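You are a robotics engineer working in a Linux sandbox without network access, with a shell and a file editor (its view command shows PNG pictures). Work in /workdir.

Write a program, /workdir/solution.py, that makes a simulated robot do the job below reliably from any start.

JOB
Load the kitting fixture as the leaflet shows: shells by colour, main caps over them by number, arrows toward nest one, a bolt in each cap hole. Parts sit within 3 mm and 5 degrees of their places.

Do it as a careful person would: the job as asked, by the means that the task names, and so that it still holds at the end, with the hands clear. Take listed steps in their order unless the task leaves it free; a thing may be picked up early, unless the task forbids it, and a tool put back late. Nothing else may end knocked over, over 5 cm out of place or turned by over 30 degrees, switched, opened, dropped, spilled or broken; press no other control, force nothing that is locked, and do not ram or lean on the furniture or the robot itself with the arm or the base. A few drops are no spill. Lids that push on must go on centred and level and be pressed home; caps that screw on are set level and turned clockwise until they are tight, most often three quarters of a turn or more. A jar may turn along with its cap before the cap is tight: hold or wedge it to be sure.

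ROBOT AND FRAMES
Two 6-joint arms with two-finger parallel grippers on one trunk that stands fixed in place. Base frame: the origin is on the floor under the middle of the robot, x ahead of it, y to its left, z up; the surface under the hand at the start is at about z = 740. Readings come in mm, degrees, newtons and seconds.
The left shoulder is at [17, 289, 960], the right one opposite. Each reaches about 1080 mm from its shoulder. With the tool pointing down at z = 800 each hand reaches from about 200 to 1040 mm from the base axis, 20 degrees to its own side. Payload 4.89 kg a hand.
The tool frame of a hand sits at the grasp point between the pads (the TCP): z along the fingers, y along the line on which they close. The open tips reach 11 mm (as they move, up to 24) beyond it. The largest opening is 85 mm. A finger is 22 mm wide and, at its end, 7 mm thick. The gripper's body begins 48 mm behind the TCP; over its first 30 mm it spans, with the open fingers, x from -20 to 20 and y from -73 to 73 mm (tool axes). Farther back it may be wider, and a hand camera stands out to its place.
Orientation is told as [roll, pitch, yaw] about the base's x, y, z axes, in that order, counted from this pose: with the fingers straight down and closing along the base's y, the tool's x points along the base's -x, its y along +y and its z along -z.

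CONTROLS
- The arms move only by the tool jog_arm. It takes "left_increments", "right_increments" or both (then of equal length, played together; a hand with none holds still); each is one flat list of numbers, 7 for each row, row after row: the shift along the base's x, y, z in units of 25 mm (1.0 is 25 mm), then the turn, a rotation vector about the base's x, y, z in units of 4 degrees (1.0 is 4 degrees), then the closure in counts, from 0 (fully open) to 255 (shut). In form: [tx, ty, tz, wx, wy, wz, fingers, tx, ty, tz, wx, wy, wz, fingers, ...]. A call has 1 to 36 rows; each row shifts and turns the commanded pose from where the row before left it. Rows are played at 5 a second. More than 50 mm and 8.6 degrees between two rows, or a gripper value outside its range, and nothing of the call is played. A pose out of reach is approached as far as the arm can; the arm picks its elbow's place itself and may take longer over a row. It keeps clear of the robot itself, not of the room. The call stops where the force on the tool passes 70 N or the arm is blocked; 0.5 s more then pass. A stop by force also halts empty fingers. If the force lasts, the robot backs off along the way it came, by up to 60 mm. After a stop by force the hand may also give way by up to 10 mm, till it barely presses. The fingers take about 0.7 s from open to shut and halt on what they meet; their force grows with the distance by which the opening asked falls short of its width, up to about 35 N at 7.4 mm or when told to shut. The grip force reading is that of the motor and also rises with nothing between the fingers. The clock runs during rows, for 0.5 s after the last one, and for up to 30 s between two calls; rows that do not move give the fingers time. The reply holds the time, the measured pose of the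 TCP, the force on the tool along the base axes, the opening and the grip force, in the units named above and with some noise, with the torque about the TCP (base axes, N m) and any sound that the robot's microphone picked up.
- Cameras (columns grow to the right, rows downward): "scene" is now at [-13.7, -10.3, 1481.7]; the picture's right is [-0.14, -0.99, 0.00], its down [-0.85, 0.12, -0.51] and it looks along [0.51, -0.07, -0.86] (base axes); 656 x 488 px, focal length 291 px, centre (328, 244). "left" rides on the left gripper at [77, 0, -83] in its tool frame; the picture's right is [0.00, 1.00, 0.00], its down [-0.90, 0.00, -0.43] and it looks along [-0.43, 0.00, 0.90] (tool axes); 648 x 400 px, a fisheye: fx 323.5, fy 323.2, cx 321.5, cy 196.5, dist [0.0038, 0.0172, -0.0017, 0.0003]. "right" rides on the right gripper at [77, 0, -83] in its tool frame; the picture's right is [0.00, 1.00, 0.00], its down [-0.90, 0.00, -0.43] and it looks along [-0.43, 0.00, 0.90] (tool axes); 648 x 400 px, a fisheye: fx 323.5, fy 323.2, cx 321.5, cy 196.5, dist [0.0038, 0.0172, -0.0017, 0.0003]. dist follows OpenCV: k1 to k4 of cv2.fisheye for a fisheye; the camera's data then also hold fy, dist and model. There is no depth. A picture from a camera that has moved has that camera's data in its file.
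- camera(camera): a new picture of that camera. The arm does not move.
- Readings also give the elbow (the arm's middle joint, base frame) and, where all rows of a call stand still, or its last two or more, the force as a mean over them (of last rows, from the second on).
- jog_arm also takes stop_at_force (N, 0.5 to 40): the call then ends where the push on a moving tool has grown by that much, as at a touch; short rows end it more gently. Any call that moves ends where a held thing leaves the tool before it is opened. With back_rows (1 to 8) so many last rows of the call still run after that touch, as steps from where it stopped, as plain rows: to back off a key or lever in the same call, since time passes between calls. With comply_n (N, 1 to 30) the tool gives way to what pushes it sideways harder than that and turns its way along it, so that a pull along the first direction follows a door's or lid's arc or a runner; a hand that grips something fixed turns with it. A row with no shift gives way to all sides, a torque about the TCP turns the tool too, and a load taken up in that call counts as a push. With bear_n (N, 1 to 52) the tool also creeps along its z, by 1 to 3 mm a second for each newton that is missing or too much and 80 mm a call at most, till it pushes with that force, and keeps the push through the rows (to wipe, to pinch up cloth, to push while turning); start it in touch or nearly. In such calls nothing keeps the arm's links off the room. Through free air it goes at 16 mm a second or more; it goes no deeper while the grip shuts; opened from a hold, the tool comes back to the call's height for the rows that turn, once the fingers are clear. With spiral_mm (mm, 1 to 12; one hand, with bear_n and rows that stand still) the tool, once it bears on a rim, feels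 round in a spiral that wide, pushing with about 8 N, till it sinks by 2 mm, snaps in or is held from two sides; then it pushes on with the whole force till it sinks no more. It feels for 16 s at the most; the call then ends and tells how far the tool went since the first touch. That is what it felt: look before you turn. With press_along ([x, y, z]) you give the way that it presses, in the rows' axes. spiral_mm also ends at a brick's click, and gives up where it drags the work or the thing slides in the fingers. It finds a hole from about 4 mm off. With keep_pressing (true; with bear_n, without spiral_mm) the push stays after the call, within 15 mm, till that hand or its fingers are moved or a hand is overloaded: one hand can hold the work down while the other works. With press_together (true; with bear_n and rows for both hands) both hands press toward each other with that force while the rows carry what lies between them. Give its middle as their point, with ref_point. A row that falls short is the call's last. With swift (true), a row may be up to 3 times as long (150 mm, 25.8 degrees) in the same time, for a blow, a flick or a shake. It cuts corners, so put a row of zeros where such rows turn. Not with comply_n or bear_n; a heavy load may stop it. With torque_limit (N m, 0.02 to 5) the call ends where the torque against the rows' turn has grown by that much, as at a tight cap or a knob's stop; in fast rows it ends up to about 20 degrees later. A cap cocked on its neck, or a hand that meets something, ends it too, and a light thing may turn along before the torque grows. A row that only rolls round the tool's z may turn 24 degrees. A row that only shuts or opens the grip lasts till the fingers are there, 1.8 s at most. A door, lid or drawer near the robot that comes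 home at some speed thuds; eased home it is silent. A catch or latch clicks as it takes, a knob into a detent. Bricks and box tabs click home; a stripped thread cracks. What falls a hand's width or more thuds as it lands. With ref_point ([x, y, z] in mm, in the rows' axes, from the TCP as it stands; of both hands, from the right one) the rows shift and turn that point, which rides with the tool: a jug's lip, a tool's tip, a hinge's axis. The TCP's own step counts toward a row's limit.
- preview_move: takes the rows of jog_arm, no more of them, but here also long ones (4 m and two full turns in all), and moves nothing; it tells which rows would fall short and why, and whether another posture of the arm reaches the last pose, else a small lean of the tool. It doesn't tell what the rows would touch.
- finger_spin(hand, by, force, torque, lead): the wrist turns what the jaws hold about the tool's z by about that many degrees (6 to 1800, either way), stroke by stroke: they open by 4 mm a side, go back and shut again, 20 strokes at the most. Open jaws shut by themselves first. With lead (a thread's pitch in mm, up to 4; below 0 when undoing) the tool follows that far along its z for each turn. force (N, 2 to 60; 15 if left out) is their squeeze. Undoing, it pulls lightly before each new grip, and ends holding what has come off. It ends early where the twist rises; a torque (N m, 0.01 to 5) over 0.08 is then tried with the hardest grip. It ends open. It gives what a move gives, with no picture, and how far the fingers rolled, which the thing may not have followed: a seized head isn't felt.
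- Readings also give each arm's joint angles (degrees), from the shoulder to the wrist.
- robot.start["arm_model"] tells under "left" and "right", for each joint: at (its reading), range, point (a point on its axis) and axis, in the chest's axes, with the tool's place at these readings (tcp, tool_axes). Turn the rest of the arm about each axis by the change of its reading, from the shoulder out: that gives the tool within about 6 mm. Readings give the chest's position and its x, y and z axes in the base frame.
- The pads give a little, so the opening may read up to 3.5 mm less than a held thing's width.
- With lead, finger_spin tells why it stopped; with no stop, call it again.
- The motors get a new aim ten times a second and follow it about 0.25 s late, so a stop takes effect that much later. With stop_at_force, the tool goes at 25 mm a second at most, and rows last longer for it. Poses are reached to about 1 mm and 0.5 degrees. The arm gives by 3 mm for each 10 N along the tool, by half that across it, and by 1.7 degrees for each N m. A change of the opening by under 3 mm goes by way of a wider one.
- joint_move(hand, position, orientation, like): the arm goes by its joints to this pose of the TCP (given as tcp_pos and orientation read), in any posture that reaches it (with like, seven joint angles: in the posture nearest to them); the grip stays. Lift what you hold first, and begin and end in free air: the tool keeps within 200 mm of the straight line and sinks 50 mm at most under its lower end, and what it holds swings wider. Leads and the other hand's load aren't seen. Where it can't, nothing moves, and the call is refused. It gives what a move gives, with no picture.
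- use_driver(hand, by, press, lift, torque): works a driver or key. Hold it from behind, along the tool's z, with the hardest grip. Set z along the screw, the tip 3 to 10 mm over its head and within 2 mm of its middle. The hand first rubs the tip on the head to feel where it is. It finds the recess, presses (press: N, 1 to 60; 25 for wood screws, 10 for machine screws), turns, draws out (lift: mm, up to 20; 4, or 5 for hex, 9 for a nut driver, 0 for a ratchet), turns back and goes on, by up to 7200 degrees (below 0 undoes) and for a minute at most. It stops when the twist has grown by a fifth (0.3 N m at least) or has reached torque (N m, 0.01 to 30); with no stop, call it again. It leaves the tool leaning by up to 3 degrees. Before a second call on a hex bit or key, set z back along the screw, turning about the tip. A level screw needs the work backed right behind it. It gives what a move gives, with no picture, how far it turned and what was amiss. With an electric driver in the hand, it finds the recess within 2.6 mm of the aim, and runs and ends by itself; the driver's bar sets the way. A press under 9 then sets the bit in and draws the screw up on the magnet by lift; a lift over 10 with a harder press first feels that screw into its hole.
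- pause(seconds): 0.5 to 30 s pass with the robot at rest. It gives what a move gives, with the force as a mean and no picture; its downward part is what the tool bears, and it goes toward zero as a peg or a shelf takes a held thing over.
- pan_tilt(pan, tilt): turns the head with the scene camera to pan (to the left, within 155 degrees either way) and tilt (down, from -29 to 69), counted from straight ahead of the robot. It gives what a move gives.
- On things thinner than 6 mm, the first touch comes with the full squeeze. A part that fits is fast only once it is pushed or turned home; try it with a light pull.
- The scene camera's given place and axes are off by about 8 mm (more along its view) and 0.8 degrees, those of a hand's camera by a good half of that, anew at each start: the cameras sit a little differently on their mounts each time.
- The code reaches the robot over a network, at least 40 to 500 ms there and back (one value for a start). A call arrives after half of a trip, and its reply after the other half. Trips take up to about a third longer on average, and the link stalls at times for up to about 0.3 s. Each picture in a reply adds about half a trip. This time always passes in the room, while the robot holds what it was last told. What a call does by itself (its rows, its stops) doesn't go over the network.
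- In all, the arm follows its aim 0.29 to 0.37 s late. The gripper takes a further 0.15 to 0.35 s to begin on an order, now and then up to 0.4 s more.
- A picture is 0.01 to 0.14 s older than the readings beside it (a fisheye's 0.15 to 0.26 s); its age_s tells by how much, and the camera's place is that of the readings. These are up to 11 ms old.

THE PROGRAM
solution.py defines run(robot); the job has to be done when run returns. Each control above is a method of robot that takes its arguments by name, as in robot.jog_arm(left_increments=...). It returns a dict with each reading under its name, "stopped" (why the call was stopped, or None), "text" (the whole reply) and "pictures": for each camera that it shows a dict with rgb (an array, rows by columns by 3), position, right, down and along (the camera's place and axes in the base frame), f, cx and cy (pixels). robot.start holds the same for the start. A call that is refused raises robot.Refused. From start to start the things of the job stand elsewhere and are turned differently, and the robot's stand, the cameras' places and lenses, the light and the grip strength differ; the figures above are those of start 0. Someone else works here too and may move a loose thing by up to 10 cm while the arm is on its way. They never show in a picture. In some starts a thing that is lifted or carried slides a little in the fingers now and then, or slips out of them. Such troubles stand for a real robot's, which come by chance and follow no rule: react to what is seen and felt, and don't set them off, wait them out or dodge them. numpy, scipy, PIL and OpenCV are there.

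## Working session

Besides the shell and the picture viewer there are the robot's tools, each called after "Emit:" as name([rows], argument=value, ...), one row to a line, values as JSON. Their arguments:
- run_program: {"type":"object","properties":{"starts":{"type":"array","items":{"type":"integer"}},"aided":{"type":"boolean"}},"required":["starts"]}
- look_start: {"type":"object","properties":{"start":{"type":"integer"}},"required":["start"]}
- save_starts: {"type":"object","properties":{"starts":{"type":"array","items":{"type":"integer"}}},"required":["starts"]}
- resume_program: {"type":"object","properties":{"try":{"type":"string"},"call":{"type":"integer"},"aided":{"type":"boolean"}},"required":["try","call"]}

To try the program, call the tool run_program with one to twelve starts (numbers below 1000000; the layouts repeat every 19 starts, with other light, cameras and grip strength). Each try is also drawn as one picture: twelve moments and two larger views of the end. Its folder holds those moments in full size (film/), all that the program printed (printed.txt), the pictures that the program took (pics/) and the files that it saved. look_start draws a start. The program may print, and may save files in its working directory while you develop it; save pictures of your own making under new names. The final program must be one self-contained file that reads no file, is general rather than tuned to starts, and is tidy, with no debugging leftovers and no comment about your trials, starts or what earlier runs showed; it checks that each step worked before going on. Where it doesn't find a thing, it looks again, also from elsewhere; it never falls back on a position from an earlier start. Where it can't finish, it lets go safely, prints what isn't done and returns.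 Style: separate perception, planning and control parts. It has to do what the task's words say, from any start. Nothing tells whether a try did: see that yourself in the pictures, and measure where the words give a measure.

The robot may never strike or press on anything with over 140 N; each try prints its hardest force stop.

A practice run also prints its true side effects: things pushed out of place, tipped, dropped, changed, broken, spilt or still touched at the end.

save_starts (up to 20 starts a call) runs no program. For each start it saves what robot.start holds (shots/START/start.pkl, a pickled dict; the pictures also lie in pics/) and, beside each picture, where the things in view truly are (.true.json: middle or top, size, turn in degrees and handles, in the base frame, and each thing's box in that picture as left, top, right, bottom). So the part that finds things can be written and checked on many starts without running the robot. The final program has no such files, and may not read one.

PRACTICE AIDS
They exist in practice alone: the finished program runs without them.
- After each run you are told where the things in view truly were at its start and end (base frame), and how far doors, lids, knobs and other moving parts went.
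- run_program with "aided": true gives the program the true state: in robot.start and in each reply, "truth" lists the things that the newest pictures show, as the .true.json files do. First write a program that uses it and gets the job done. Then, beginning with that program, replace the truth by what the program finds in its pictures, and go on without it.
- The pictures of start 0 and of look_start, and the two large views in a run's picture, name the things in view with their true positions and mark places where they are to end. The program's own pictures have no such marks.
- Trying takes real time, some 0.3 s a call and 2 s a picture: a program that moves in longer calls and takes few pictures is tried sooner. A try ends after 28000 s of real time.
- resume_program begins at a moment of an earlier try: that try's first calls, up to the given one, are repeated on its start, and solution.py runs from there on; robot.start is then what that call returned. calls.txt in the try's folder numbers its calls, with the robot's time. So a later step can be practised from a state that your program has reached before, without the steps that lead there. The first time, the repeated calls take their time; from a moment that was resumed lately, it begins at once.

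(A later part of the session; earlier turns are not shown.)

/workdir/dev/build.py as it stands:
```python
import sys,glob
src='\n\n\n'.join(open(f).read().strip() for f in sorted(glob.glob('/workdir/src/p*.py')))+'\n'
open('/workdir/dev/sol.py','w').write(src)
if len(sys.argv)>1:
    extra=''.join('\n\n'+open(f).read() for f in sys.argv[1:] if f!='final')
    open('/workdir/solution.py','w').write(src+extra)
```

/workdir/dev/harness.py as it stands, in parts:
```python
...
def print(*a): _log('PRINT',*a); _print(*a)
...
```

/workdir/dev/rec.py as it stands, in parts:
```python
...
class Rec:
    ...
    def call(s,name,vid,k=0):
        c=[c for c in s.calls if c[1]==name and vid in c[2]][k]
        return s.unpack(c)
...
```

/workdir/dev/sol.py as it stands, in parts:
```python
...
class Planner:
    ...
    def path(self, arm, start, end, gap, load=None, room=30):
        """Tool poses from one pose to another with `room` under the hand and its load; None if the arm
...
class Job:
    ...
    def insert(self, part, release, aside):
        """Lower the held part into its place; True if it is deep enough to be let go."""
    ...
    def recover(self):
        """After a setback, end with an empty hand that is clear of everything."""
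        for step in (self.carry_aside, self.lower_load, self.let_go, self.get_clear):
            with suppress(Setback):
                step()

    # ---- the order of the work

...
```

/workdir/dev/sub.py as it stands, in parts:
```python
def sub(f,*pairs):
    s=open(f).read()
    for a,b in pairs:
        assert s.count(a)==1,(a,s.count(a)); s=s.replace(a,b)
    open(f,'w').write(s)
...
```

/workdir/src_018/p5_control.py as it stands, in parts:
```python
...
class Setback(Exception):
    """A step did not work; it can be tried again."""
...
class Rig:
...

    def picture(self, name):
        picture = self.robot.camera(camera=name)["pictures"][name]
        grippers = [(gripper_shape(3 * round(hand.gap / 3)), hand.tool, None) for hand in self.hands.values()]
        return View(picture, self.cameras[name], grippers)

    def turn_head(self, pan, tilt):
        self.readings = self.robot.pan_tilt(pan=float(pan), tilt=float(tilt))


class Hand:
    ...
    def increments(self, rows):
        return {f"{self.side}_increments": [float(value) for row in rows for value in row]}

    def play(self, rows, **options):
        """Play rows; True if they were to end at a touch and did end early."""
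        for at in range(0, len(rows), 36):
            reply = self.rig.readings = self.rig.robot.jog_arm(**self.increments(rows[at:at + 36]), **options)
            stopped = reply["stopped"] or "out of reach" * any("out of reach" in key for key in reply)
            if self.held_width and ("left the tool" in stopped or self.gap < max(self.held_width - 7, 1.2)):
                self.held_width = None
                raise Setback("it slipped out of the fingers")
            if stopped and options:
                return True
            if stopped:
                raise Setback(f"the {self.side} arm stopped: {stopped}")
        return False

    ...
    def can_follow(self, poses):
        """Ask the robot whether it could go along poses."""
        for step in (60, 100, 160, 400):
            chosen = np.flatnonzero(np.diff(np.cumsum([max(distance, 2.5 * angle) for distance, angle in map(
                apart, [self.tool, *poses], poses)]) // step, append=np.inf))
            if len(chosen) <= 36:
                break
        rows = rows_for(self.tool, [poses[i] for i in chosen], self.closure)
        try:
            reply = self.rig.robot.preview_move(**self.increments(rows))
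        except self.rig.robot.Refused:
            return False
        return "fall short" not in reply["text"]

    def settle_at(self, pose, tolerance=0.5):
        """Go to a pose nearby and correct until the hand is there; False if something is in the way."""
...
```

```bash
cd /workdir; cat > dev/l3.py <<'E'
import re,glob,sys,numpy as np
np.set_printoptions(precision=2,suppress=True,linewidth=200)
out={}
for f in sorted(glob.glob('runs/%s_start*/log.txt'%sys.argv[1])):
    kind=None;held=False;st=None
    for l in open(f):
        if ' transfer ' in l: kind='shell' if 'shell' in l else 'cap' if ' cap ' in l else 'bolt'; held=False
        if '   close ' in l: held=True
        m=re.search(r'settle \[(.*?)\]',l)
        if m: st=[float(x) for x in m[1].split()]
        m=re.search(r'feel \[(.*?)\] F \[(.*?)\]',l)
        if m and st: out.setdefault((kind,held),[]).append(st+[float(x) for x in m[1].split()]+[float(x) for x in m[2].split(',')])
for k,v in out.items():
    v=np.array(v); v=v[np.abs(v[:,3:5]).max(1)<5]; print(k,len(v),'mean',v.mean(0),'sd',v.std(0))
print(np.array(out['bolt',True])[:30])
E
python dev/l3.py 018; sed -n 180,215p runs/018_start105/log.txt | cut -c1-200
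```

```text
('shell', False) 41 mean [ 0.   -0.06  0.06  0.02  0.   -0.04 -0.01  0.03 -0.02] sd [0.46 0.44 0.61 0.56 0.53 0.66 0.59 0.4  0.5 ]
('shell', True) 41 mean [ 0.02  0.18 -0.05 -0.02 -0.01  1.26  0.46  0.06  1.03] sd [0.4  0.46 0.47 0.49 0.47 0.63 1.15 0.81 0.98]
('cap', False) 47 mean [ 0.09  0.03 -0.13 -0.09  0.06  0.06  0.1  -0.05 -0.08] sd [0.36 0.39 0.49 0.66 0.78 0.67 0.51 0.44 0.5 ]
('cap', True) 45 mean [ 0.06 -0.01  0.06  0.04 -0.11  0.92 -0.11  0.29 -3.48] sd [0.37 0.35 0.5  0.5  0.51 0.4  1.35 1.29 1.76]
('bolt', False) 92 mean [ 0.05  0.09  0.02 -0.   -0.02 -0.03  0.08  0.02 -0.03] sd [0.39 0.44 0.54 0.71 0.61 0.63 0.47 0.53 0.5 ]
('bolt', True) 85 mean [-0.01  0.01 -0.01  0.06  0.07  2.19  0.04 -0.09  1.34] sd [0.37 0.4  0.45 0.69 0.63 6.65 0.64 0.63 1.47]
[[ 0.4  0.1 -0.3 -0.4 -0.9  1.1  0.2 -0.4  4. ]
 [-0.3  0.2 -0.4 -0.1  0.1 -0.5  0.7 -0.5 -0.9]
 [ 0.3 -0.3 -0.1  0.6 -0.8  0.4 -0.5 -0.7  0.1]
 [ 0.3 -0.2 -0.2  0.9 -0.5 39.6  0.4 -0.3  0. ]
 [-0.3  0.6  0.4 -0.6 -0.  -0.5 -0.4  0.3 -0.3]
 [ 0.1 -0.6 -0.3  0.1  0.5  1.3 -0.1  0.6  0.7]
 [ 0.2 -0.4 -0.5  1.3 -0.4  2.8 -2.1 -0.7  3.4]
 [-0.5 -0.6 -0.8 -0.   1.   2.3  0.1 -0.9  1.3]
 [-0.4  0.1 -0.3 -0.4 -0.3  1.   0.5 -0.6  2.5]
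 [-0.3  0.6  0.1  0.4 -0.2  1.3 -0.2 -0.5  3.9]
 [ 0.3 -0.1  0.1 -0.1  0.6  3.5  0.3  0.4  0.6]
 [-0.7 -1.2 -0.5  0.2  0.3  2.2  0.1 -0.5  0.2]
 [-0.7  0.4 -0.3  0.   1.2  1.1  1.8 -1.8  3. ]
 [ 0.3  0.3  0.5 -0.1 -0.3  1.1  0.3 -1.1  4.1]
 [-0.3  0.3 -0.3 -0.5  0.6  1.  -0.2  0.3  3. ]
 [ 0.5  0.2  0.   0.5  0.1  0.6  0.4 -1.   0.2]
 [-0.3 -0.1 -0.5 -1.7 -0.1 49.2  0.7  0.3  0.5]
 [-0.6  0.6 -0.7  0.3 -1.3  1.6 -0.2 -0.4  1.1]
 [-0.2  0.3  0.7  0.5  0.1  0.9  0.5  0.3  0.9]
 [-0.1 -0.4 -0.2 -0.7 -0.   1.   0.4  0.   1.2]
 [ 0.3 -0.2  0.2  0.6  0.2  0.9  0.6 -0.9  1.6]
 [-0.4  0.2  1.   0.1 -0.3  1.3  0.1 -0.3  1.8]
 [-0.6 -0.2  0.1  1.4 -0.6  1.3  0.6 -0.4  0.7]
 [ 0.3  0.1 -0.6  0.1 -0.2  1.  -0.1 -0.2  2. ]
 [-0.3  0.1 -0.5  0.6  0.6  0.5  0.1  0.6 -0.7]
 [ 0.6  0.2 -0.5 -0.6 -0.1 -1.5  0.1  0.9 -0.9]
 [-0.5  1.4 -0.4 -1.  -0.9  1.4 -0.4  2.2  2.9]
 [-0.   0.2  0.9  0.8  0.8  1.7 -0.3  0.4  0.5]
 [-0.6 -1.   0.6  0.8 -0.7  0.9  0.4  0.4  1.5]
 [-0.   0.4 -0.1 -0.5  0.5  1.2 -0.3 -0.5  0.9]]
 535.0    release [ 42.3 185.4  34.    0.    0.   60. ] tool [577.5 286.1 869.4   0.7  -0. ] fall 0.0 n 111 0.2s
 543.2    find_in_hand bolt [80] [468.5 396.5 753.2  -0.9  -0.8  47.1] s0.98 a0.63 e0.73 n5461 slide [-0.   0.9 -0.2  0.1 -1.   6.4]  0.6s
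 543.2    release [ 42.3 185.4  34.    0.    0.   60. ] tool [577.6 285.3 869.1   1.8   6.4] fall 0.0 n 27 0.2s
 547.6    find_in_hand bolt [81] [576.9 286.2 838.3  -0.2   0.1  64.9] s0.98 a0.62 e0.73 n5495 slide [-0.3 -0.1 -0.2  0.2 -0.1 -4.7]  0.6s
 547.6    track cap 1 [81] [534.3 286.  774.    0.1  -0.1  -0. ] s0.90 a0.30 e0.85 n13862 d [-0.2 -0.2  0.   0.  -0.  -0. ]  0.1s
 554.0    settle [0.9 0.2 0.3]
 557.4    feel [-1.1 -0.1  1.6] F [0.6, 0.4, 1.3]
 557.4    find_in_hand bolt [82] [577.7 285.6 774.8  -0.7  -0.7  60.2] s0.99 a0.55 e0.66 n4803 slide [-0.1  0.2 -0.2  0.3 -0.4 -0.2]  0.7s
 557.4    check_bolt True tip [ 0.5 -0.4  0.8] misreading [0. 0. 0. 0. 0. 0.]
 562.0    track bolt [83] [578.4 285.4 774.   -0.2  -1.1   0.4] s0.99 a0.43 e0.73 n2005 d [ 0.1 -0.5 -0.  -0.2 -1.1  0.4]  0.3s
 562.0 transfer bolt call 345 ('left', '[ 420.4 -217.2  842.7    0.   -30. ]', 18, 38) 3.5s
 570.6    track bolt [84] [ 418.5 -217.4  748.    -0.7    1.3    1.9] s0.92 a0.50 e0.72 n2445 d [-0.8  0.3 -0.  -0.7  1.3  1.9]  0.4s
 574.1    settle [-0.5  0.4  1. ]
 576.4    feel [-0.5 -0.2 -0.5] F [-0.6, 0.4, 0.7]
 576.4    track bolt [85] [ 419.5 -216.9  748.    -0.3    0.8    2.2] s0.96 a0.55 e0.69 n5336 d [ 0.5  0.2  0.1  0.4 -0.5  2.2]  0.3s
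 579.3    close 18 20.6 misreading [0. 0. 0. 0. 0. 0.] 32.8 call 352
 579.3    release [42.2 92.5 34.   0.   0.  30. ] tool [576.8 193.3 868.1   0.2  -0. ] fall 0.0 n 84 0.3s
 586.1    find_in_hand bolt [86] [654.3  63.4 753.4   1.3  -0.7  25.9] s0.97 a0.36 e0.75 n5642 slide [ 0.2  0.5  0.  -1.3 -0.8  1. ]  1.0s
 586.1    release [42.2 92.5 34.   0.   0.  30. ] tool [577.1 192.8 868.2   1.6   1. ] fall 0.0 n 23 0.2s
 590.7    find_in_hand bolt [87] [578.7 195.6 836.5  -0.2  -0.2  29.7] s0.98 a0.48 e0.74 n5637 slide [-0.1  0.1 -0.1  0.   0.   0.3]  0.8s
 590.7    track cap 2 [87] [534.4 193.3 774.   -0.   -0.1  -0.2] s0.89 a0.30 e0.85 n14643 d [ 0.  -0.2  0.  -0.1  0.  -0. ]  0.1s
 596.0    settle [0.3 0.1 0.5]
 599.4    feel [ 1.  -0.7  1.3] F [0.3, 0.3, 4.1]
 599.4    find_in_hand bolt [88] [577.7 192.  774.2  -0.3   0.5  29.7] s0.99 a0.57 e0.66 n4911 slide [-0.2  0.3  0.   0.3  0.7  0.4]  0.9s
 599.4    check_bolt True tip [ 0.4 -1.1  0.2] misreading [0. 0. 0. 0. 0. 0.]
 605.0    track bolt [89] [578.8 195.  774.    1.8  -1.    0.3] s0.99 a0.43 e0.76 n2048 d [ 0.7  0.2  0.   1.8 -1.   0.4]  0.2s
 605.0 transfer bolt call 368 ('left', '[ 475.4 -217.2  842.7    0.   -30. ]', 18, 38) 3.2s
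 613.2    track bolt [90] [ 473.6 -217.1  748.    -0.3    1.1   -2. ] s0.93 a0.50 e0.70 n2470 d [-0.9  0.4 -0.1 -0.3  1.1 -2. ]  0.3s
 617.9    settle [0.  0.3 0.2]
 620.2    feel [ 0.3 -0.1  0.8] F [0.4, -0.1, 0.0]
 620.2    track bolt [91] [ 474.3 -217.3  748.    -0.5    0.7    0.9] s0.96 a0.55 e0.72 n5281 d [ 0.4  0.   0.1 -0.2 -0.4  0.9]  0.3s
 623.2    close 18 20.7 misreading [0. 0. 0. 0. 0. 0.] 33.2 call 376
 623.2    release [43.2 -0.7 34.   0.   0.  30. ] tool [578.6 100.  869.4   0.5  -0. ] fall 0.0 n 66 0.2s
 628.8    find_in_hand bolt [92] [655.4 -31.6 752.5   0.2  -1.   21.5] s0.96 a0.32 e0.74 n5580 slide [-0.   0.9 -0.2 -0.5 -1.1  4.3]  1.0s
 628.8    release [43.2 -0.7 34.   0.   0.  30. ] tool [578.7  99.1 869.1   1.7   4.3] fall 0.0 n 23 0.3s
 633.5    find_in_hand bolt [93] [578.4 100.3 836.3   0.2  -0.1  28.6] s0.97 a0.49 e0.73 n5576 slide [ 0.  -0.2  0.1 -0.   0.2  1.5]  0.9s
```

```bash
cd /workdir; awk '$1>=500 && $1<=900' runs/018_start102/log.txt | grep -v "read_cap" | cut -c1-190 | head -70
```

```text
 500.4    find_fallen cap 5 [63, 62, 64, 65, 66] [ 358.3 -112.1  752.7  -88.9   15.4  -15.9] s0.92 a0.58 e0.68 n63114   4.6s
 500.4 transfer cap 5 call 269 ('left', '[372.5 -73.1 766.    0.  -20. ]', 35, 55) 2.3s
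 513.6    track cap 5 [67] [ 358.1 -111.9  752.   -89.    15.8  -15.8] s0.97 a0.65 e0.62 n18865 d [-0.2  0.2  0.  -0.  -0.  -0.1]  0.1s
 517.1    settle [-0.3  0.7 -0.5]
 519.3    feel [-1.1 -0.4  0.2] F [0.0, 0.4, -0.3]
 519.3    track cap 5 [68] [ 358.5 -111.6  752.   -89.    15.8  -15.8] s0.96 a0.62 e0.56 n38116 d [ 0.4  0.3  0.   0.  -0.  -0. ]  0.1s
 522.1    close 35 31.4 misreading [-0.3 -0.4  0.   0.4 -0.  -0.2] 28.7 call 276
 522.1    release [-199.2 -133.3   12.   -80.9   46.7  -46.7] tool [370.9 -61.9 766.2   0.  -60. ] fall 0.0 n 15 2.0s
 525.7    find_in_hand cap 5 [69] [ 357.1 -113.3  777.1  -89.    16.6  -15.6] s0.91 a0.52 e0.36 n35779 slide [ 0.1 -0.3  0.2  0.6  0.8  0.7]  0.5s
 525.7    release [-199.2 -133.3   12.   -80.9   46.7  -46.7] tool [371.2 -61.9 766.4   0.9 -59.3] fall 0.0 n 15 1.7s
 531.3    find_in_hand cap 5 [70] [336.  -82.2 777.9 -81.3  46.8 -46.5] s0.91 a0.52 e0.39 n35774 slide [-0.3 -0.1 -0.2  0.5  0.1 -0.2]  0.6s
 533.6    settle [-0.2  0.2 -0.1]
 535.7    feel [-0.6 -0.   1.4] F [1.1, -0.4, -0.9]
 540.1    track cap 5 [71] [333.5 -84.2 752.  -80.8  47.  -47. ] s0.97 a0.64 e0.67 n18149 d [-1.9 -0.7  0.  -0.  -0.  -0.4]  0.1s
 540.1 transfer cap 5 call 289 ('left', '[330.5 -29.5 766.2  45.  -60.4]', 49, 69) 1.7s
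 546.2    track cap 5 [72] [334.  -85.2 752.  -80.9  46.7 -46.7] s0.94 a0.57 e0.66 n15977 d [ 0.3 -0.9 -0.   0.   0.   0.4]  0.1s
 550.9    settle [ 0.  -0.2  0.5]
 553.0    feel [0.5 1.  0. ] F [0.1, 0.3, 0.1]
 553.0    track cap 5 [73] [334.9 -87.5 752.  -80.8  47.1 -47.1] s0.91 a0.44 e0.60 n14818 d [ 1.  -2.5  0.   0.   0.  -0.5]  0.1s
 555.6    close 49 48.5 misreading [-2.1 -0.7 -0.1 -0.2  0.3 -0.2] 27.6 call 297
 555.6    release [-173.8  -58.    55.9  -69.3   69.3   69.3] tool [375.2  16.  848.2  44.7  -0. ] fall 0.0 n 48 0.9s
 558.7    find_in_hand cap 5 [74] [332.1 -86.5 842.6 -80.8  48.8 -46.5] s0.98 a0.36 e0.62 n14731 slide [-0.4  0.4 -0.1  0.7  0.8 -0.2]  0.5s
 558.7    release [-173.8  -58.    55.9  -69.3   69.3   69.3] tool [374.8  15.6 848.4  43.9  -0.3] fall 0.0 n 47 1.4s
 565.3    find_in_hand cap 5 [75] [350.8  -7.  825.4 -60.6  80.6  80.4] s0.97 a0.61 e0.87 n13890 slide [-1.  -0.5  2.9 -0.8 16.2  0.4]  0.6s
 565.3    release [-173.8  -58.    55.9  -69.3   69.3   69.3] tool [375.3  16.1 851.5  27.6   0.1] fall 0.0 n 7 1.8s
 569.9    find_in_hand cap 5 [76] [360.4  -8.7 822.9 -69.3  69.   69.3] s0.97 a0.60 e0.87 n13902 slide [-0.3 -0.4 -0.2 -0.2 -0.1  0. ]  0.5s
 573.6    settle [ 0.1  0.4 -0.1]
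 575.8    feel [-0.6 -0.2 -0.3] F [-0.4, 0.3, -5.6]
 579.7    track cap 5 [77] [363.   -8.2 795.9 -69.2  69.3  69.2] s0.65 a0.07 e0.35 n6232 d [ 2.1  0.2 -0.  -0.  -0.  -0.1]  0.1s
 579.7    LOST cap 5 in confirm [361.   21.  795.9]
 579.7    LOST cap 5 in put_down [361.   21.  795.9]
 598.6    find_fallen cap 5 [78, 79, 80] [320.6 -15.5 752.2 -89.4  -1.2   0.9] s0.92 a0.54 e0.68 n18079   3.9s
 627.8    find_fallen cap 5 [79, 80, 81, 82, 83] [320.8 -15.4 752.3 -89.7  -0.9   1.3] s0.92 a0.55 e0.68 n63734   6.4s
 627.8 transfer cap 5 call 334 ('left', '[369.2  10.1 766.2  45.    1.4]', 49, 69) 2.7s
 642.5    track cap 5 [84] [320.9 -15.1 752.  -90.   -1.1   1.1] s0.94 a0.56 e0.71 n15812 d [ 0.1  0.3 -0.   0.   0.   0. ]  0.1s
 648.5    settle [-0.4 -0.3  0.6]
 650.7    feel [-0.3  0.3 -1.3] F [0.2, -0.3, -0.6]
 650.7    track cap 5 [85] [320.7 -15.3 752.  -90.   -1.2   1.2] s0.94 a0.56 e0.71 n32387 d [-0.2 -0.1  0.   0.  -0.   0.1]  0.1s
 653.6    close 49 48.2 misreading [ 0.4 -0.4  0.   0.4 -0.  -0. ] 28.1 call 343
 653.6    release [-159.    36.    55.9  -46.7  -80.9  -46.7] tool [352.3 100.2 844.9  45.2  30. ] fall 0.0 n 40 1.5s
 657.4    find_in_hand cap 5 [86] [319.5 -14.5 833.4 -90.1  -3.5   0.1] s0.94 a0.32 e0.76 n32173 slide [ 1.3 -0.   0.6  1.  -1.8 -0.4]  0.7s
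 657.4    release [-159.    36.    55.9  -46.7  -80.9  -46.7] tool [352.8 100.5 846.2  43.4  29.5] fall 0.0 n 39 1.7s
 666.2    find_in_hand cap 5 [87] [374.5  83.2 817.9 -46.9 -80.7 -46. ] s0.91 a0.20 e0.69 n32167 slide [-0.7  0.1 -0.6  0.1 -0.1  0. ]  0.6s
 671.2    settle [-0.  -0.2 -0.6]
 673.4    feel [0.2 0.3 1.3] F [-0.7, -0.7, -4.3]
 677.5    track cap 5 [88] [375.8  85.6 795.9 -46.7 -80.9 -46.7] s0.93 a0.49 e0.74 n17209 d [ 0.1  0.1 -0.  -0.  -0.   0. ]  0.2s
 684.5    preview: right hand would fall short: row 15 (row 15: the arm would meet the other arm; short by 86.0 mm and 0.0 degrees; no clear posture reaches the last pose from here; it does 
 684.5    preview: right hand would fall short: row 15 (row 15: the arm would meet the other arm; short by 65.0 mm and 0.0 degrees; no clear posture reaches the last pose from here; it does 
 684.5    preview: right hand would fall short: row 15 (row 15: the arm would meet the other arm; short by 35.0 mm and 0.0 degrees; no clear posture reaches the last pose from here; it does 
 684.5    preview: right hand would fall short: row 15 (row 15: the arm would meet the other arm; short by 86.0 mm and 0.0 degrees; no clear posture reaches the last pose from here; it does 
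 684.5    preview: right hand would fall short: row 15 (row 15: the arm would meet the other arm; short by 86.0 mm and 0.0 degrees; no clear posture reaches the last pose from here; it does 
 684.5    preview: right hand would fall short: row 15 (row 15: the arm would meet the other arm; short by 86.0 mm and 0.0 degrees; no clear posture reaches the last pose from here; it does 
 684.5    preview: right hand would fall short: row 15 (row 15: the arm would meet the other arm; short by 86.0 mm and 0.0 degrees; no clear posture reaches the last pose from here; it does 
 684.5    preview: right hand would fall short: row 15 (row 15: the arm would meet the other arm; short by 86.0 mm and 0.0 degrees; no clear posture reaches the last pose from here; it does 
 684.5    preview: right hand would fall short: row 15 (row 15: the arm would meet the other arm; short by 86.0 mm and 0.0 degrees; no clear posture reaches the last pose from here; it does 
 684.5    preview: right hand would fall short: row 15 (row 15: the arm would meet the other arm; short by 86.0 mm and 0.0 degrees; no clear posture reaches the last pose from here; it does 
 684.5    preview: right hand would fall short: row 15 (row 15: the arm would meet the other arm; short by 86.0 mm and 0.0 degrees; no clear posture reaches the last pose from here; it does 
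 684.5 transfer cap 5 call 370 ('left', '[355.8 120.3 810.8   0.  -60. ]', 24, 44) 8.5s
 698.5    track cap 5 [89] [375.6  84.8 795.9 -46.5 -81.  -46.5] s0.89 a0.52 e0.69 n8762 d [-0.3 -0.9 -0.  -0.   0.   0.3]  0.1s
 703.4    settle [-0.1 -0.1  0.2]
 707.4    feel [-0.4  0.   2. ] F [0.6, 0.0, -0.8]
 707.4    track cap 5 [90] [376.2  84.7 795.9 -46.3 -81.1 -46.3] s0.76 a0.28 e0.64 n31401 d [ 0.4 -0.1  0.   0.   0.   0.2]  0.1s
 710.1    close 24 25.7 misreading [ 0.2 -0.2  0.4 -0.2  0.3  0.1] 28.3 call 378
 710.1    release [-144.4 -208.6   55.9   -0.   -90.    -0. ] tool [ 349.8 -159.   812.8    0.    -0. ] fall 0.0 n 39 1.3s
 714.5    find_in_hand cap 5 [91] [442.4 -22.  822.5  -9.6 -89.2 -10.3] s0.81 a0.13 e0.77 n31406 slide [ 0.  -0.2  0.  -0.5  0.2 -0. ]  0.8s
 714.5    release [-144.4 -208.6   55.9   -0.   -90.    -0. ] tool [ 349.8 -158.8  812.8    0.5   -0. ] fall 0.0 n 21 1.7s
 720.8    find_in_hand cap 5 [92] [ 390.  -159.1  822.1   -0.3  -89.6   -0.2] s0.85 a0.33 e0.80 n31379 slide [ 0.1  0.2  0.1 -0.1 -0.   0.1]  0.5s
 723.0    settle [ 0.2  0.3 -0.8]
 725.2    feel [-0.5  0.1  0.8] F [-0.8, 1.5, -1.2]
 729.8    track cap 5 [93] [ 389.2 -159.   795.9   -0.1  -90.    -0.1] s0.87 a0.44 e0.73 n13965 d [-1.2  0.  -0.   0.   0.  -0.1]  0.1s
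```

View /workdir/runs/018_start102/film.png

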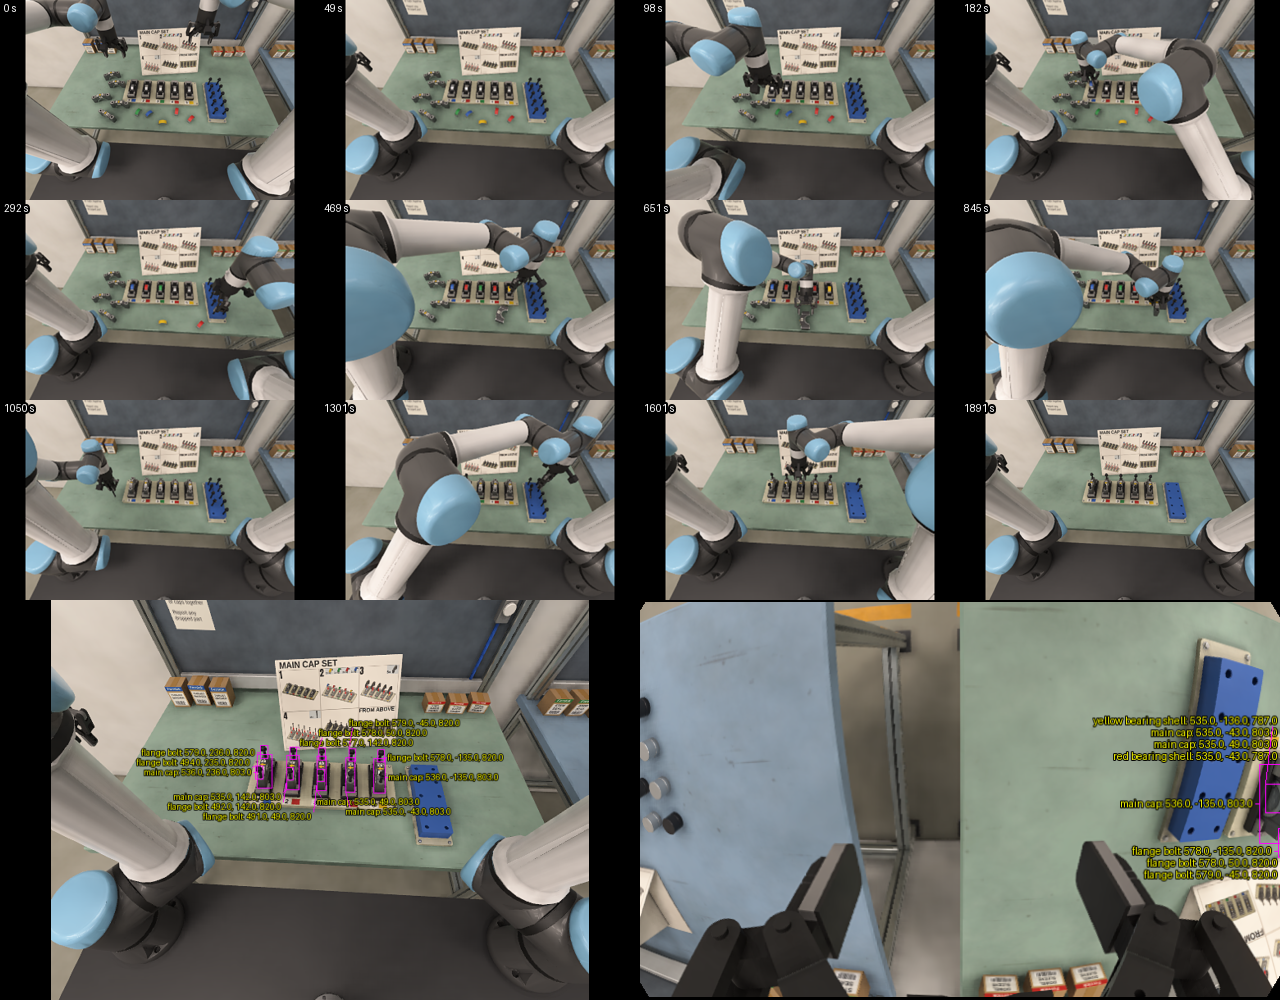

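```bash
cd /workdir; cat > /tmp/ed.py <<'E'
import sys; sys.path.insert(0,'dev')
from sub import *
sub('src/p5_control.py',
('''            reply = self.rig.readings = self.rig.robot.jog_arm(**self.increments(rows[at:at + 36]), **options)
''','''            reply = self.rig.readings = self.rig.call("jog_arm", **self.increments(rows[at:at + 36]), **options)
'''),
('''    def picture(self, name):
        picture = self.robot.camera(camera=name)["pictures"][name]
''','''    def call(self, control, **arguments):
        try:
            return getattr(self.robot, control)(**arguments)
        except self.robot.Refused as refusal:
            raise Setback(f"{control} was refused: {refusal}") from None

    def picture(self, name):
        picture = self.call("camera", camera=name)["pictures"][name]
'''),
('''self.robot.pan_tilt(pan=float(pan), tilt=float(tilt))''','''self.call("pan_tilt", pan=float(pan), tilt=float(tilt))'''),
('''        try:
            reply = self.rig.robot.preview_move(**self.increments(rows))
        except self.rig.robot.Refused:
            return False
        return "fall short" not in reply["text"]
''','''        with suppress(Setback):
            return "fall short" not in self.rig.call("preview_move", **self.increments(rows))["text"]
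        return False
'''))
E
python /tmp/ed.py; python dev/build.py; cp -r src src_019; python dev/build.py dev/harness.py; python -c "import solution; print('ok')"; awk 'length>120' src/*.py
```

```text
ok
```

Emit:
run_program(starts=[108,109,110,111,112,113,114,115])

```text
start 108: the program ran to its end; ended at 1005 s after 563 calls; force stops 0; side effects: none; picture: runs/019_start108/film.png
truly, at the start (base frame, mm): blue bearing shell middle [319.0, 48.0, 753.0], turned 60.0 degrees; main cap middle [391.0, 207.0, 769.0], turned -87.0 degrees; flange bolt middle [365.0, -367.0, 794.0], turned -90.0 degrees; flange bolt middle [420.0, -367.0, 794.0], turned -73.0 degrees; red bearing shell middle [394.0, -286.0, 753.0], turned 23.0 degrees; main cap middle [599.0, 335.0, 769.0], turned -36.0 degrees; flange bolt middle [475.0, -367.0, 794.0], turned -56.0 degrees; flange bolt middle [530.0, -367.0, 794.0], turned -39.0 degrees; green bearing shell middle [392.0, 123.0, 753.0], turned -146.0 degrees; main cap middle [719.0, 204.0, 769.0], turned -93.0 degrees; flange bolt middle [585.0, -367.0, 794.0], turned -22.0 degrees; flange bolt middle [365.0, -423.0, 794.0], turned -5.0 degrees; red bearing shell middle [385.0, -73.0, 753.0], turned -122.0 degrees; main cap middle [398.0, 322.0, 769.0], turned -1.0 degrees; flange bolt middle [420.0, -423.0, 794.0], turned 12.0 degrees; flange bolt middle [475.0, -423.0, 794.0], turned 29.0 degrees
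truly, at the end (base frame, mm): main cap middle [535.0, 136.0, 803.0], turned -90.0 degrees; flange bolt middle [578.0, 137.0, 820.0], turned -68.0 degrees; flange bolt middle [577.0, 45.0, 820.0], turned -50.0 degrees; red bearing shell middle [535.0, -143.0, 787.0], turned 90.0 degrees; main cap middle [535.0, 44.0, 803.0], turned -90.0 degrees; flange bolt middle [578.0, -50.0, 820.0], turned -21.0 degrees; flange bolt middle [577.0, -143.0, 820.0], turned -4.0 degrees; green bearing shell middle [535.0, -49.0, 787.0], turned -90.0 degrees; main cap middle [536.0, -50.0, 803.0], turned -90.0 degrees; flange bolt middle [578.0, -237.0, 820.0], turned 1.0 degrees; flange bolt middle [492.0, 136.0, 820.0], turned 51.0 degrees; red bearing shell middle [535.0, 44.0, 787.0], turned -90.0 degrees; main cap middle [535.0, -143.0, 803.0], turned -91.0 degrees; flange bolt middle [491.0, 44.0, 820.0], turned 70.0 degrees; flange bolt middle [492.0, -50.0, 820.0], turned 89.0 degrees; yellow bearing shell middle [535.0, -236.0, 787.0], turned 90.0 degrees
The fixture is loaded.
clock 1004.9 calls 563 pics 141 cpu 169

start 109: the program ran to its end; ended at 1149 s after 555 calls; force stops 0; side effects: none; picture: runs/019_start109/film.png
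truly, at the start (base frame, mm): blue bearing shell middle [326.0, 65.0, 753.0], turned 67.0 degrees; main cap middle [346.0, 357.0, 769.0], turned 28.0 degrees; flange bolt middle [315.0, -317.0, 794.0], turned -90.0 degrees; flange bolt middle [370.0, -317.0, 794.0], turned -73.0 degrees; red bearing shell middle [327.0, -179.0, 753.0], turned -137.0 degrees; main cap middle [499.0, 308.0, 769.0], turned -3.0 degrees; flange bolt middle [425.0, -317.0, 794.0], turned -56.0 degrees; flange bolt middle [480.0, -317.0, 794.0], turned -39.0 degrees; green bearing shell middle [346.0, 165.0, 753.0], turned -96.0 degrees; main cap middle [644.0, 301.0, 769.0], turned -84.0 degrees; flange bolt middle [535.0, -317.0, 794.0], turned -22.0 degrees; flange bolt middle [315.0, -373.0, 794.0], turned -5.0 degrees; red bearing shell middle [324.0, 21.0, 753.0], turned -90.0 degrees; main cap middle [261.0, 341.0, 769.0], turned 169.0 degrees; flange bolt middle [370.0, -373.0, 794.0], turned 12.0 degrees; flange bolt middle [425.0, -373.0, 794.0], turned 29.0 degrees
truly, at the end (base frame, mm): main cap middle [486.0, 186.0, 803.0], turned -90.0 degrees; flange bolt middle [528.0, 185.0, 820.0], turned -59.0 degrees; flange bolt middle [528.0, 93.0, 820.0], turned -51.0 degrees; red bearing shell middle [485.0, -92.0, 787.0], turned -90.0 degrees; main cap middle [486.0, 93.0, 803.0], turned -90.0 degrees; flange bolt middle [528.0, 0.0, 820.0], turned -30.0 degrees; flange bolt middle [528.0, -94.0, 820.0], turned -9.0 degrees; green bearing shell middle [485.0, 0.0, 787.0], turned -90.0 degrees; main cap middle [485.0, 0.0, 803.0], turned -90.0 degrees; flange bolt middle [529.0, -186.0, 820.0], turned 2.0 degrees; flange bolt middle [442.0, 186.0, 820.0], turned 53.0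 degrees; main cap middle [485.0, -93.0, 803.0], turned -90.0 degrees; flange bolt middle [443.0, 94.0, 820.0], turned 77.0 degrees; flange bolt middle [442.0, 0.0, 820.0], turned 90.0 degrees; yellow bearing shell middle [485.0, -186.0, 787.0], turned -90.0 degrees; main cap middle [486.0, -186.0, 803.0], turned -90.0 degrees
The fixture is loaded.
clock 1148.4 calls 555 pics 141 cpu 169

start 110: the program ran to its end; ended at 1216 s after 670 calls; force stops 0; side effects: none; picture: runs/019_start110/film.png
truly, at the start (base frame, mm): blue bearing shell middle [417.0, -43.0, 753.0], turned -6.0 degrees; main cap middle [473.0, 287.0, 769.0], turned -20.0 degrees; flange bolt middle [415.0, -367.0, 794.0], turned -90.0 degrees; flange bolt middle [470.0, -367.0, 794.0], turned -73.0 degrees; red bearing shell middle [427.0, -179.0, 753.0], turned -76.0 degrees; main cap middle [587.0, 417.0, 769.0], turned -136.0 degrees; flange bolt middle [525.0, -367.0, 794.0], turned -56.0 degrees; flange bolt middle [580.0, -367.0, 794.0], turned -39.0 degrees; green bearing shell middle [355.0, 39.0, 753.0], turned 75.0 degrees; main cap middle [731.0, 300.0, 769.0], turned -147.0 degrees; flange bolt middle [635.0, -367.0, 794.0], turned -22.0 degrees; flange bolt middle [415.0, -423.0, 794.0], turned -5.0 degrees; red bearing shell middle [341.0, -23.0, 753.0], turned -20.0 degrees; main cap middle [389.0, 270.0, 769.0], turned -16.0 degrees; flange bolt middle [470.0, -423.0, 794.0], turned 12.0 degrees; flange bolt middle [525.0, -423.0, 794.0], turned 29.0 degrees
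truly, at the end (base frame, mm): main cap middle [585.0, 136.0, 803.0], turned -90.0 degrees; flange bolt middle [627.0, 135.0, 820.0], turned -61.0 degrees; flange bolt middle [628.0, 43.0, 820.0], turned -40.0 degrees; main cap middle [585.0, 43.0, 803.0], turned -90.0 degrees; flange bolt middle [628.0, -49.0, 820.0], turned -37.0 degrees; flange bolt middle [628.0, -143.0, 820.0], turned -2.0 degrees; green bearing shell middle [585.0, -50.0, 787.0], turned 90.0 degrees; main cap middle [584.0, -50.0, 803.0], turned -90.0 degrees; flange bolt middle [627.0, -236.0, 820.0], turned -45.0 degrees; flange bolt middle [541.0, 135.0, 820.0], turned 60.0 degrees; red bearing shell middle [585.0, -143.0, 787.0], turned -90.0 degrees; main cap middle [584.0, -142.0, 803.0], turned -90.0 degrees; flange bolt middle [541.0, 43.0, 820.0], turned 71.0 degrees; flange bolt middle [542.0, -50.0, 820.0], turned 90.0 degrees; yellow bearing shell middle [585.0, -236.0, 787.0], turned 90.0 degrees; main cap middle [585.0, -236.0, 803.0], turned -90.0 degrees
blue shell: it slipped out of the fingers
bolt: it slipped out of the fingers
The fixture is loaded.
clock 1215.9 calls 670 pics 166 cpu 218

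start 111: the program ran to its end; ended at 1022 s after 556 calls; force stops 0; side effects: none; picture: runs/019_start111/film.png
truly, at the start (base frame, mm): blue bearing shell middle [255.0, 102.0, 753.0], turned -2.0 degrees; main cap middle [368.0, 293.0, 769.0], turned -22.0 degrees; flange bolt middle [315.0, -367.0, 794.0], turned -90.0 degrees; flange bolt middle [370.0, -367.0, 794.0], turned -73.0 degrees; red bearing shell middle [257.0, -142.0, 753.0], turned -73.0 degrees; main cap middle [517.0, 298.0, 769.0], turned -14.0 degrees; flange bolt middle [425.0, -367.0, 794.0], turned -56.0 degrees; flange bolt middle [480.0, -367.0, 794.0], turned -39.0 degrees; green bearing shell middle [342.0, 69.0, 753.0], turned -71.0 degrees; main cap middle [678.0, 280.0, 769.0], turned -107.0 degrees; flange bolt middle [535.0, -367.0, 794.0], turned -22.0 degrees; flange bolt middle [315.0, -423.0, 794.0], turned -5.0 degrees; red bearing shell middle [290.0, -27.0, 753.0], turned 171.0 degrees; main cap middle [281.0, 398.0, 769.0], turned 179.0 degrees; flange bolt middle [370.0, -423.0, 794.0], turned 12.0 degrees; flange bolt middle [425.0, -423.0, 794.0], turned 29.0 degrees
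truly, at the end (base frame, mm): main cap middle [485.0, 136.0, 803.0], turned -90.0 degrees; flange bolt middle [527.0, 136.0, 820.0], turned -31.0 degrees; flange bolt middle [528.0, 42.0, 820.0], turned -9.0 degrees; red bearing shell middle [485.0, -143.0, 787.0], turned -90.0 degrees; main cap middle [485.0, 43.0, 803.0], turned -90.0 degrees; flange bolt middle [527.0, -51.0, 820.0], turned -20.0 degrees; flange bolt middle [527.0, -144.0, 820.0], turned -9.0 degrees; green bearing shell middle [485.0, -49.0, 787.0], turned -90.0 degrees; main cap middle [485.0, -50.0, 803.0], turned -90.0 degrees; flange bolt middle [528.0, -235.0, 820.0], turned 9.0 degrees; flange bolt middle [442.0, 136.0, 820.0], turned 62.0 degrees; main cap middle [484.0, -143.0, 803.0], turned -90.0 degrees; flange bolt middle [442.0, 43.0, 820.0], turned 77.0 degrees; flange bolt middle [441.0, -50.0, 820.0], turned 90.0 degrees; yellow bearing shell middle [485.0, -236.0, 787.0], turned 90.0 degrees; main cap middle [486.0, -235.0, 803.0], turned -90.0 degrees
The fixture is loaded.
clock 1022.3 calls 556 pics 141 cpu 166

start 112: the program ran to its end; ended at 1373 s after 681 calls; force stops 0; side effects: none; picture: runs/019_start112/film.png
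truly, at the start (base frame, mm): blue bearing shell middle [390.0, 78.0, 753.0], turned -82.0 degrees; main cap middle [429.0, 328.0, 769.0], turned 7.0 degrees; flange bolt middle [365.0, -367.0, 794.0], turned -90.0 degrees; flange bolt middle [420.0, -367.0, 794.0], turned -73.0 degrees; red bearing shell middle [354.0, -261.0, 753.0], turned -72.0 degrees; main cap middle [586.0, 373.0, 769.0], turned -145.0 degrees; flange bolt middle [475.0, -367.0, 794.0], turned -56.0 degrees; flange bolt middle [530.0, -367.0, 794.0], turned -39.0 degrees; green bearing shell middle [315.0, 124.0, 753.0], turned 47.0 degrees; main cap middle [664.0, 242.0, 769.0], turned 103.0 degrees; flange bolt middle [585.0, -367.0, 794.0], turned -22.0 degrees; flange bolt middle [365.0, -423.0, 794.0], turned -5.0 degrees; red bearing shell middle [416.0, -122.0, 753.0], turned 168.0 degrees; main cap middle [330.0, 231.0, 769.0], turned 61.0 degrees; flange bolt middle [420.0, -423.0, 794.0], turned 12.0 degrees; flange bolt middle [475.0, -423.0, 794.0], turned 29.0 degrees
truly, at the end (base frame, mm): main cap middle [535.0, 136.0, 803.0], turned -90.0 degrees; flange bolt middle [579.0, 136.0, 820.0], turned -19.0 degrees; flange bolt middle [579.0, 43.0, 820.0], turned -43.0 degrees; red bearing shell middle [535.0, -143.0, 787.0], turned -90.0 degrees; main cap middle [536.0, 44.0, 803.0], turned -90.0 degrees; flange bolt middle [577.0, -50.0, 820.0], turned -20.0 degrees; flange bolt middle [578.0, -144.0, 820.0], turned -9.0 degrees; green bearing shell middle [535.0, -50.0, 787.0], turned 90.0 degrees; main cap middle [535.0, -50.0, 803.0], turned -90.0 degrees; flange bolt middle [579.0, -235.0, 820.0], turned 10.0 degrees; flange bolt middle [492.0, 135.0, 820.0], turned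 57.0 degrees; red bearing shell middle [535.0, 43.0, 787.0], turned 90.0 degrees; main cap middle [534.0, -143.0, 803.0], turned -90.0 degrees; flange bolt middle [492.0, 44.0, 820.0], turned 70.0 degrees; flange bolt middle [492.0, -50.0, 820.0], turned 90.0 degrees; yellow bearing shell middle [535.0, -236.0, 787.0], turned 90.0 degrees
red shell: it is no longer between the fingers
bolt: it slipped out of the fingers
The fixture is loaded.
clock 1372.8 calls 681 pics 169 cpu 230

start 113: the program ran to its end; ended at 1886 s after 963 calls; force stops 0; side effects: none; picture: runs/019_start113/film.png
truly, at the start (base frame, mm): blue bearing shell middle [257.0, 79.0, 753.0], turned 55.0 degrees; main cap middle [358.0, 435.0, 769.0], turned -21.0 degrees; flange bolt middle [315.0, -267.0, 794.0], turned -90.0 degrees; flange bolt middle [370.0, -267.0, 794.0], turned -73.0 degrees; red bearing shell middle [293.0, -75.0, 753.0], turned 171.0 degrees; main cap middle [500.0, 427.0, 769.0], turned 15.0 degrees; flange bolt middle [425.0, -267.0, 794.0], turned -56.0 degrees; flange bolt middle [480.0, -267.0, 794.0], turned -39.0 degrees; green bearing shell middle [335.0, 171.0, 753.0], turned 98.0 degrees; main cap middle [636.0, 420.0, 769.0], turned 157.0 degrees; flange bolt middle [535.0, -267.0, 794.0], turned -22.0 degrees; flange bolt middle [315.0, -323.0, 794.0], turned -5.0 degrees; red bearing shell middle [371.0, 56.0, 753.0], turned -175.0 degrees; main cap middle [272.0, 338.0, 769.0], turned 83.0 degrees; flange bolt middle [370.0, -323.0, 794.0], turned 12.0 degrees; flange bolt middle [425.0, -323.0, 794.0], turned 29.0 degrees
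truly, at the end (base frame, mm): main cap middle [486.0, 236.0, 803.0], turned -90.0 degrees; flange bolt middle [529.0, 236.0, 820.0], turned -52.0 degrees; flange bolt middle [530.0, 142.0, 820.0], turned 161.0 degrees; red bearing shell middle [485.0, -43.0, 787.0], turned -90.0 degrees; main cap middle [485.0, 143.0, 803.0], turned -90.0 degrees; flange bolt middle [527.0, 49.0, 820.0], turned -29.0 degrees; flange bolt middle [529.0, -44.0, 820.0], turned -11.0 degrees; green bearing shell middle [485.0, 50.0, 787.0], turned 90.0 degrees; main cap middle [485.0, 50.0, 803.0], turned -90.0 degrees; flange bolt middle [528.0, -137.0, 820.0], turned 2.0 degrees; flange bolt middle [442.0, 237.0, 820.0], turned 53.0 degrees; red bearing shell middle [485.0, 142.0, 787.0], turned -90.0 degrees; main cap middle [486.0, -43.0, 803.0], turned -90.0 degrees; flange bolt middle [443.0, 143.0, 820.0], turned 78.0 degrees; flange bolt middle [441.0, 49.0, 820.0], turned 61.0 degrees; yellow bearing shell middle [485.0, -136.0, 787.0], turned 90.0 degrees
cap 3: it slipped out of the fingers
cap 2: it slipped out of the fingers
cap 2: it slipped out of the fingers
bolt: it slipped out of the fingers
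bolt: it slipped out of the fingers
bolt: it does not go into its place
The fixture is loaded.
clock 1886.1 calls 963 pics 234 cpu 323

start 114: the program ran to its end; ended at 1059 s after 595 calls; force stops 0; side effects: none; picture: runs/019_start114/film.png
truly, at the start (base frame, mm): blue bearing shell middle [336.0, 129.0, 753.0], turned -54.0 degrees; main cap middle [356.0, 208.0, 769.0], turned -96.0 degrees; flange bolt middle [315.0, -417.0, 794.0], turned -90.0 degrees; flange bolt middle [370.0, -417.0, 794.0], turned -73.0 degrees; red bearing shell middle [259.0, -182.0, 753.0], turned 72.0 degrees; main cap middle [470.0, 331.0, 769.0], turned -91.0 degrees; flange bolt middle [425.0, -417.0, 794.0], turned -56.0 degrees; flange bolt middle [480.0, -417.0, 794.0], turned -39.0 degrees; green bearing shell middle [343.0, -46.0, 753.0], turned -152.0 degrees; main cap middle [720.0, 252.0, 769.0], turned -13.0 degrees; flange bolt middle [535.0, -417.0, 794.0], turned -22.0 degrees; flange bolt middle [315.0, -473.0, 794.0], turned -5.0 degrees; red bearing shell middle [265.0, -125.0, 753.0], turned 101.0 degrees; main cap middle [274.0, 302.0, 769.0], turned 174.0 degrees; flange bolt middle [370.0, -473.0, 794.0], turned 12.0 degrees; flange bolt middle [425.0, -473.0, 794.0], turned 29.0 degrees
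truly, at the end (base frame, mm): main cap middle [485.0, 85.0, 803.0], turned -90.0 degrees; flange bolt middle [528.0, 85.0, 820.0], turned -30.0 degrees; flange bolt middle [528.0, -6.0, 820.0], turned -18.0 degrees; red bearing shell middle [485.0, -8.0, 787.0], turned 90.0 degrees; main cap middle [485.0, -6.0, 803.0], turned -90.0 degrees; flange bolt middle [528.0, -98.0, 820.0], turned 2.0 degrees; flange bolt middle [528.0, -194.0, 820.0], turned -9.0 degrees; green bearing shell middle [485.0, -100.0, 787.0], turned -90.0 degrees; main cap middle [485.0, -99.0, 803.0], turned -90.0 degrees; flange bolt middle [528.0, -285.0, 820.0], turned 12.0 degrees; flange bolt middle [442.0, 85.0, 820.0], turned 59.0 degrees; red bearing shell middle [485.0, -193.0, 787.0], turned 90.0 degrees; main cap middle [485.0, -193.0, 803.0], turned -90.0 degrees; flange bolt middle [442.0, -7.0, 820.0], turned 70.0 degrees; flange bolt middle [442.0, -100.0, 820.0], turned 91.0 degrees; yellow bearing shell middle [485.0, -286.0, 787.0], turned -90.0 degrees
blue shell: it is no longer between the fingers
The fixture is loaded.
clock 1059.0 calls 595 pics 149 cpu 180

start 115: the program ran to its end; ended at 984 s after 565 calls; force stops 0; side effects: none; picture: runs/019_start115/film.png
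truly, at the start (base frame, mm): blue bearing shell middle [396.0, 190.0, 753.0], turned 66.0 degrees; main cap middle [344.0, 274.0, 769.0], turned -65.0 degrees; flange bolt middle [365.0, -317.0, 794.0], turned -90.0 degrees; flange bolt middle [420.0, -317.0, 794.0], turned -73.0 degrees; red bearing shell middle [351.0, -203.0, 753.0], turned 47.0 degrees; main cap middle [546.0, 385.0, 769.0], turned -7.0 degrees; flange bolt middle [475.0, -317.0, 794.0], turned -56.0 degrees; flange bolt middle [530.0, -317.0, 794.0], turned -39.0 degrees; green bearing shell middle [363.0, 85.0, 753.0], turned -52.0 degrees; main cap middle [714.0, 324.0, 769.0], turned -6.0 degrees; flange bolt middle [585.0, -317.0, 794.0], turned -22.0 degrees; flange bolt middle [365.0, -373.0, 794.0], turned -5.0 degrees; red bearing shell middle [402.0, 14.0, 753.0], turned 18.0 degrees; main cap middle [363.0, 428.0, 769.0], turned -119.0 degrees; flange bolt middle [420.0, -373.0, 794.0], turned 12.0 degrees; flange bolt middle [475.0, -373.0, 794.0], turned 29.0 degrees
truly, at the end (base frame, mm): blue bearing shell middle [535.0, 186.0, 787.0], turned 90.0 degrees; main cap middle [534.0, 186.0, 803.0], turned -90.0 degrees; flange bolt middle [576.0, 187.0, 820.0], turned -29.0 degrees; flange bolt middle [577.0, 93.0, 820.0], turned -40.0 degrees; red bearing shell middle [535.0, -93.0, 787.0], turned 90.0 degrees; main cap middle [534.0, 93.0, 803.0], turned -90.0 degrees; flange bolt middle [578.0, 1.0, 820.0], turned -29.0 degrees; flange bolt middle [578.0, -93.0, 820.0], turned -40.0 degrees; green bearing shell middle [535.0, 0.0, 787.0], turned -90.0 degrees; main cap middle [535.0, 0.0, 803.0], turned -89.0 degrees; flange bolt middle [578.0, -187.0, 820.0], turned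 11.0 degrees; flange bolt middle [490.0, 187.0, 820.0], turned 61.0 degrees; main cap middle [535.0, -92.0, 803.0], turned -90.0 degrees; flange bolt middle [490.0, 94.0, 820.0], turned 70.0 degrees; flange bolt middle [493.0, 1.0, 821.0], turned 82.0 degrees; yellow bearing shell middle [535.0, -186.0, 787.0], turned 90.0 degrees
The fixture is loaded.
clock 984.3 calls 565 pics 141 cpu 170
```

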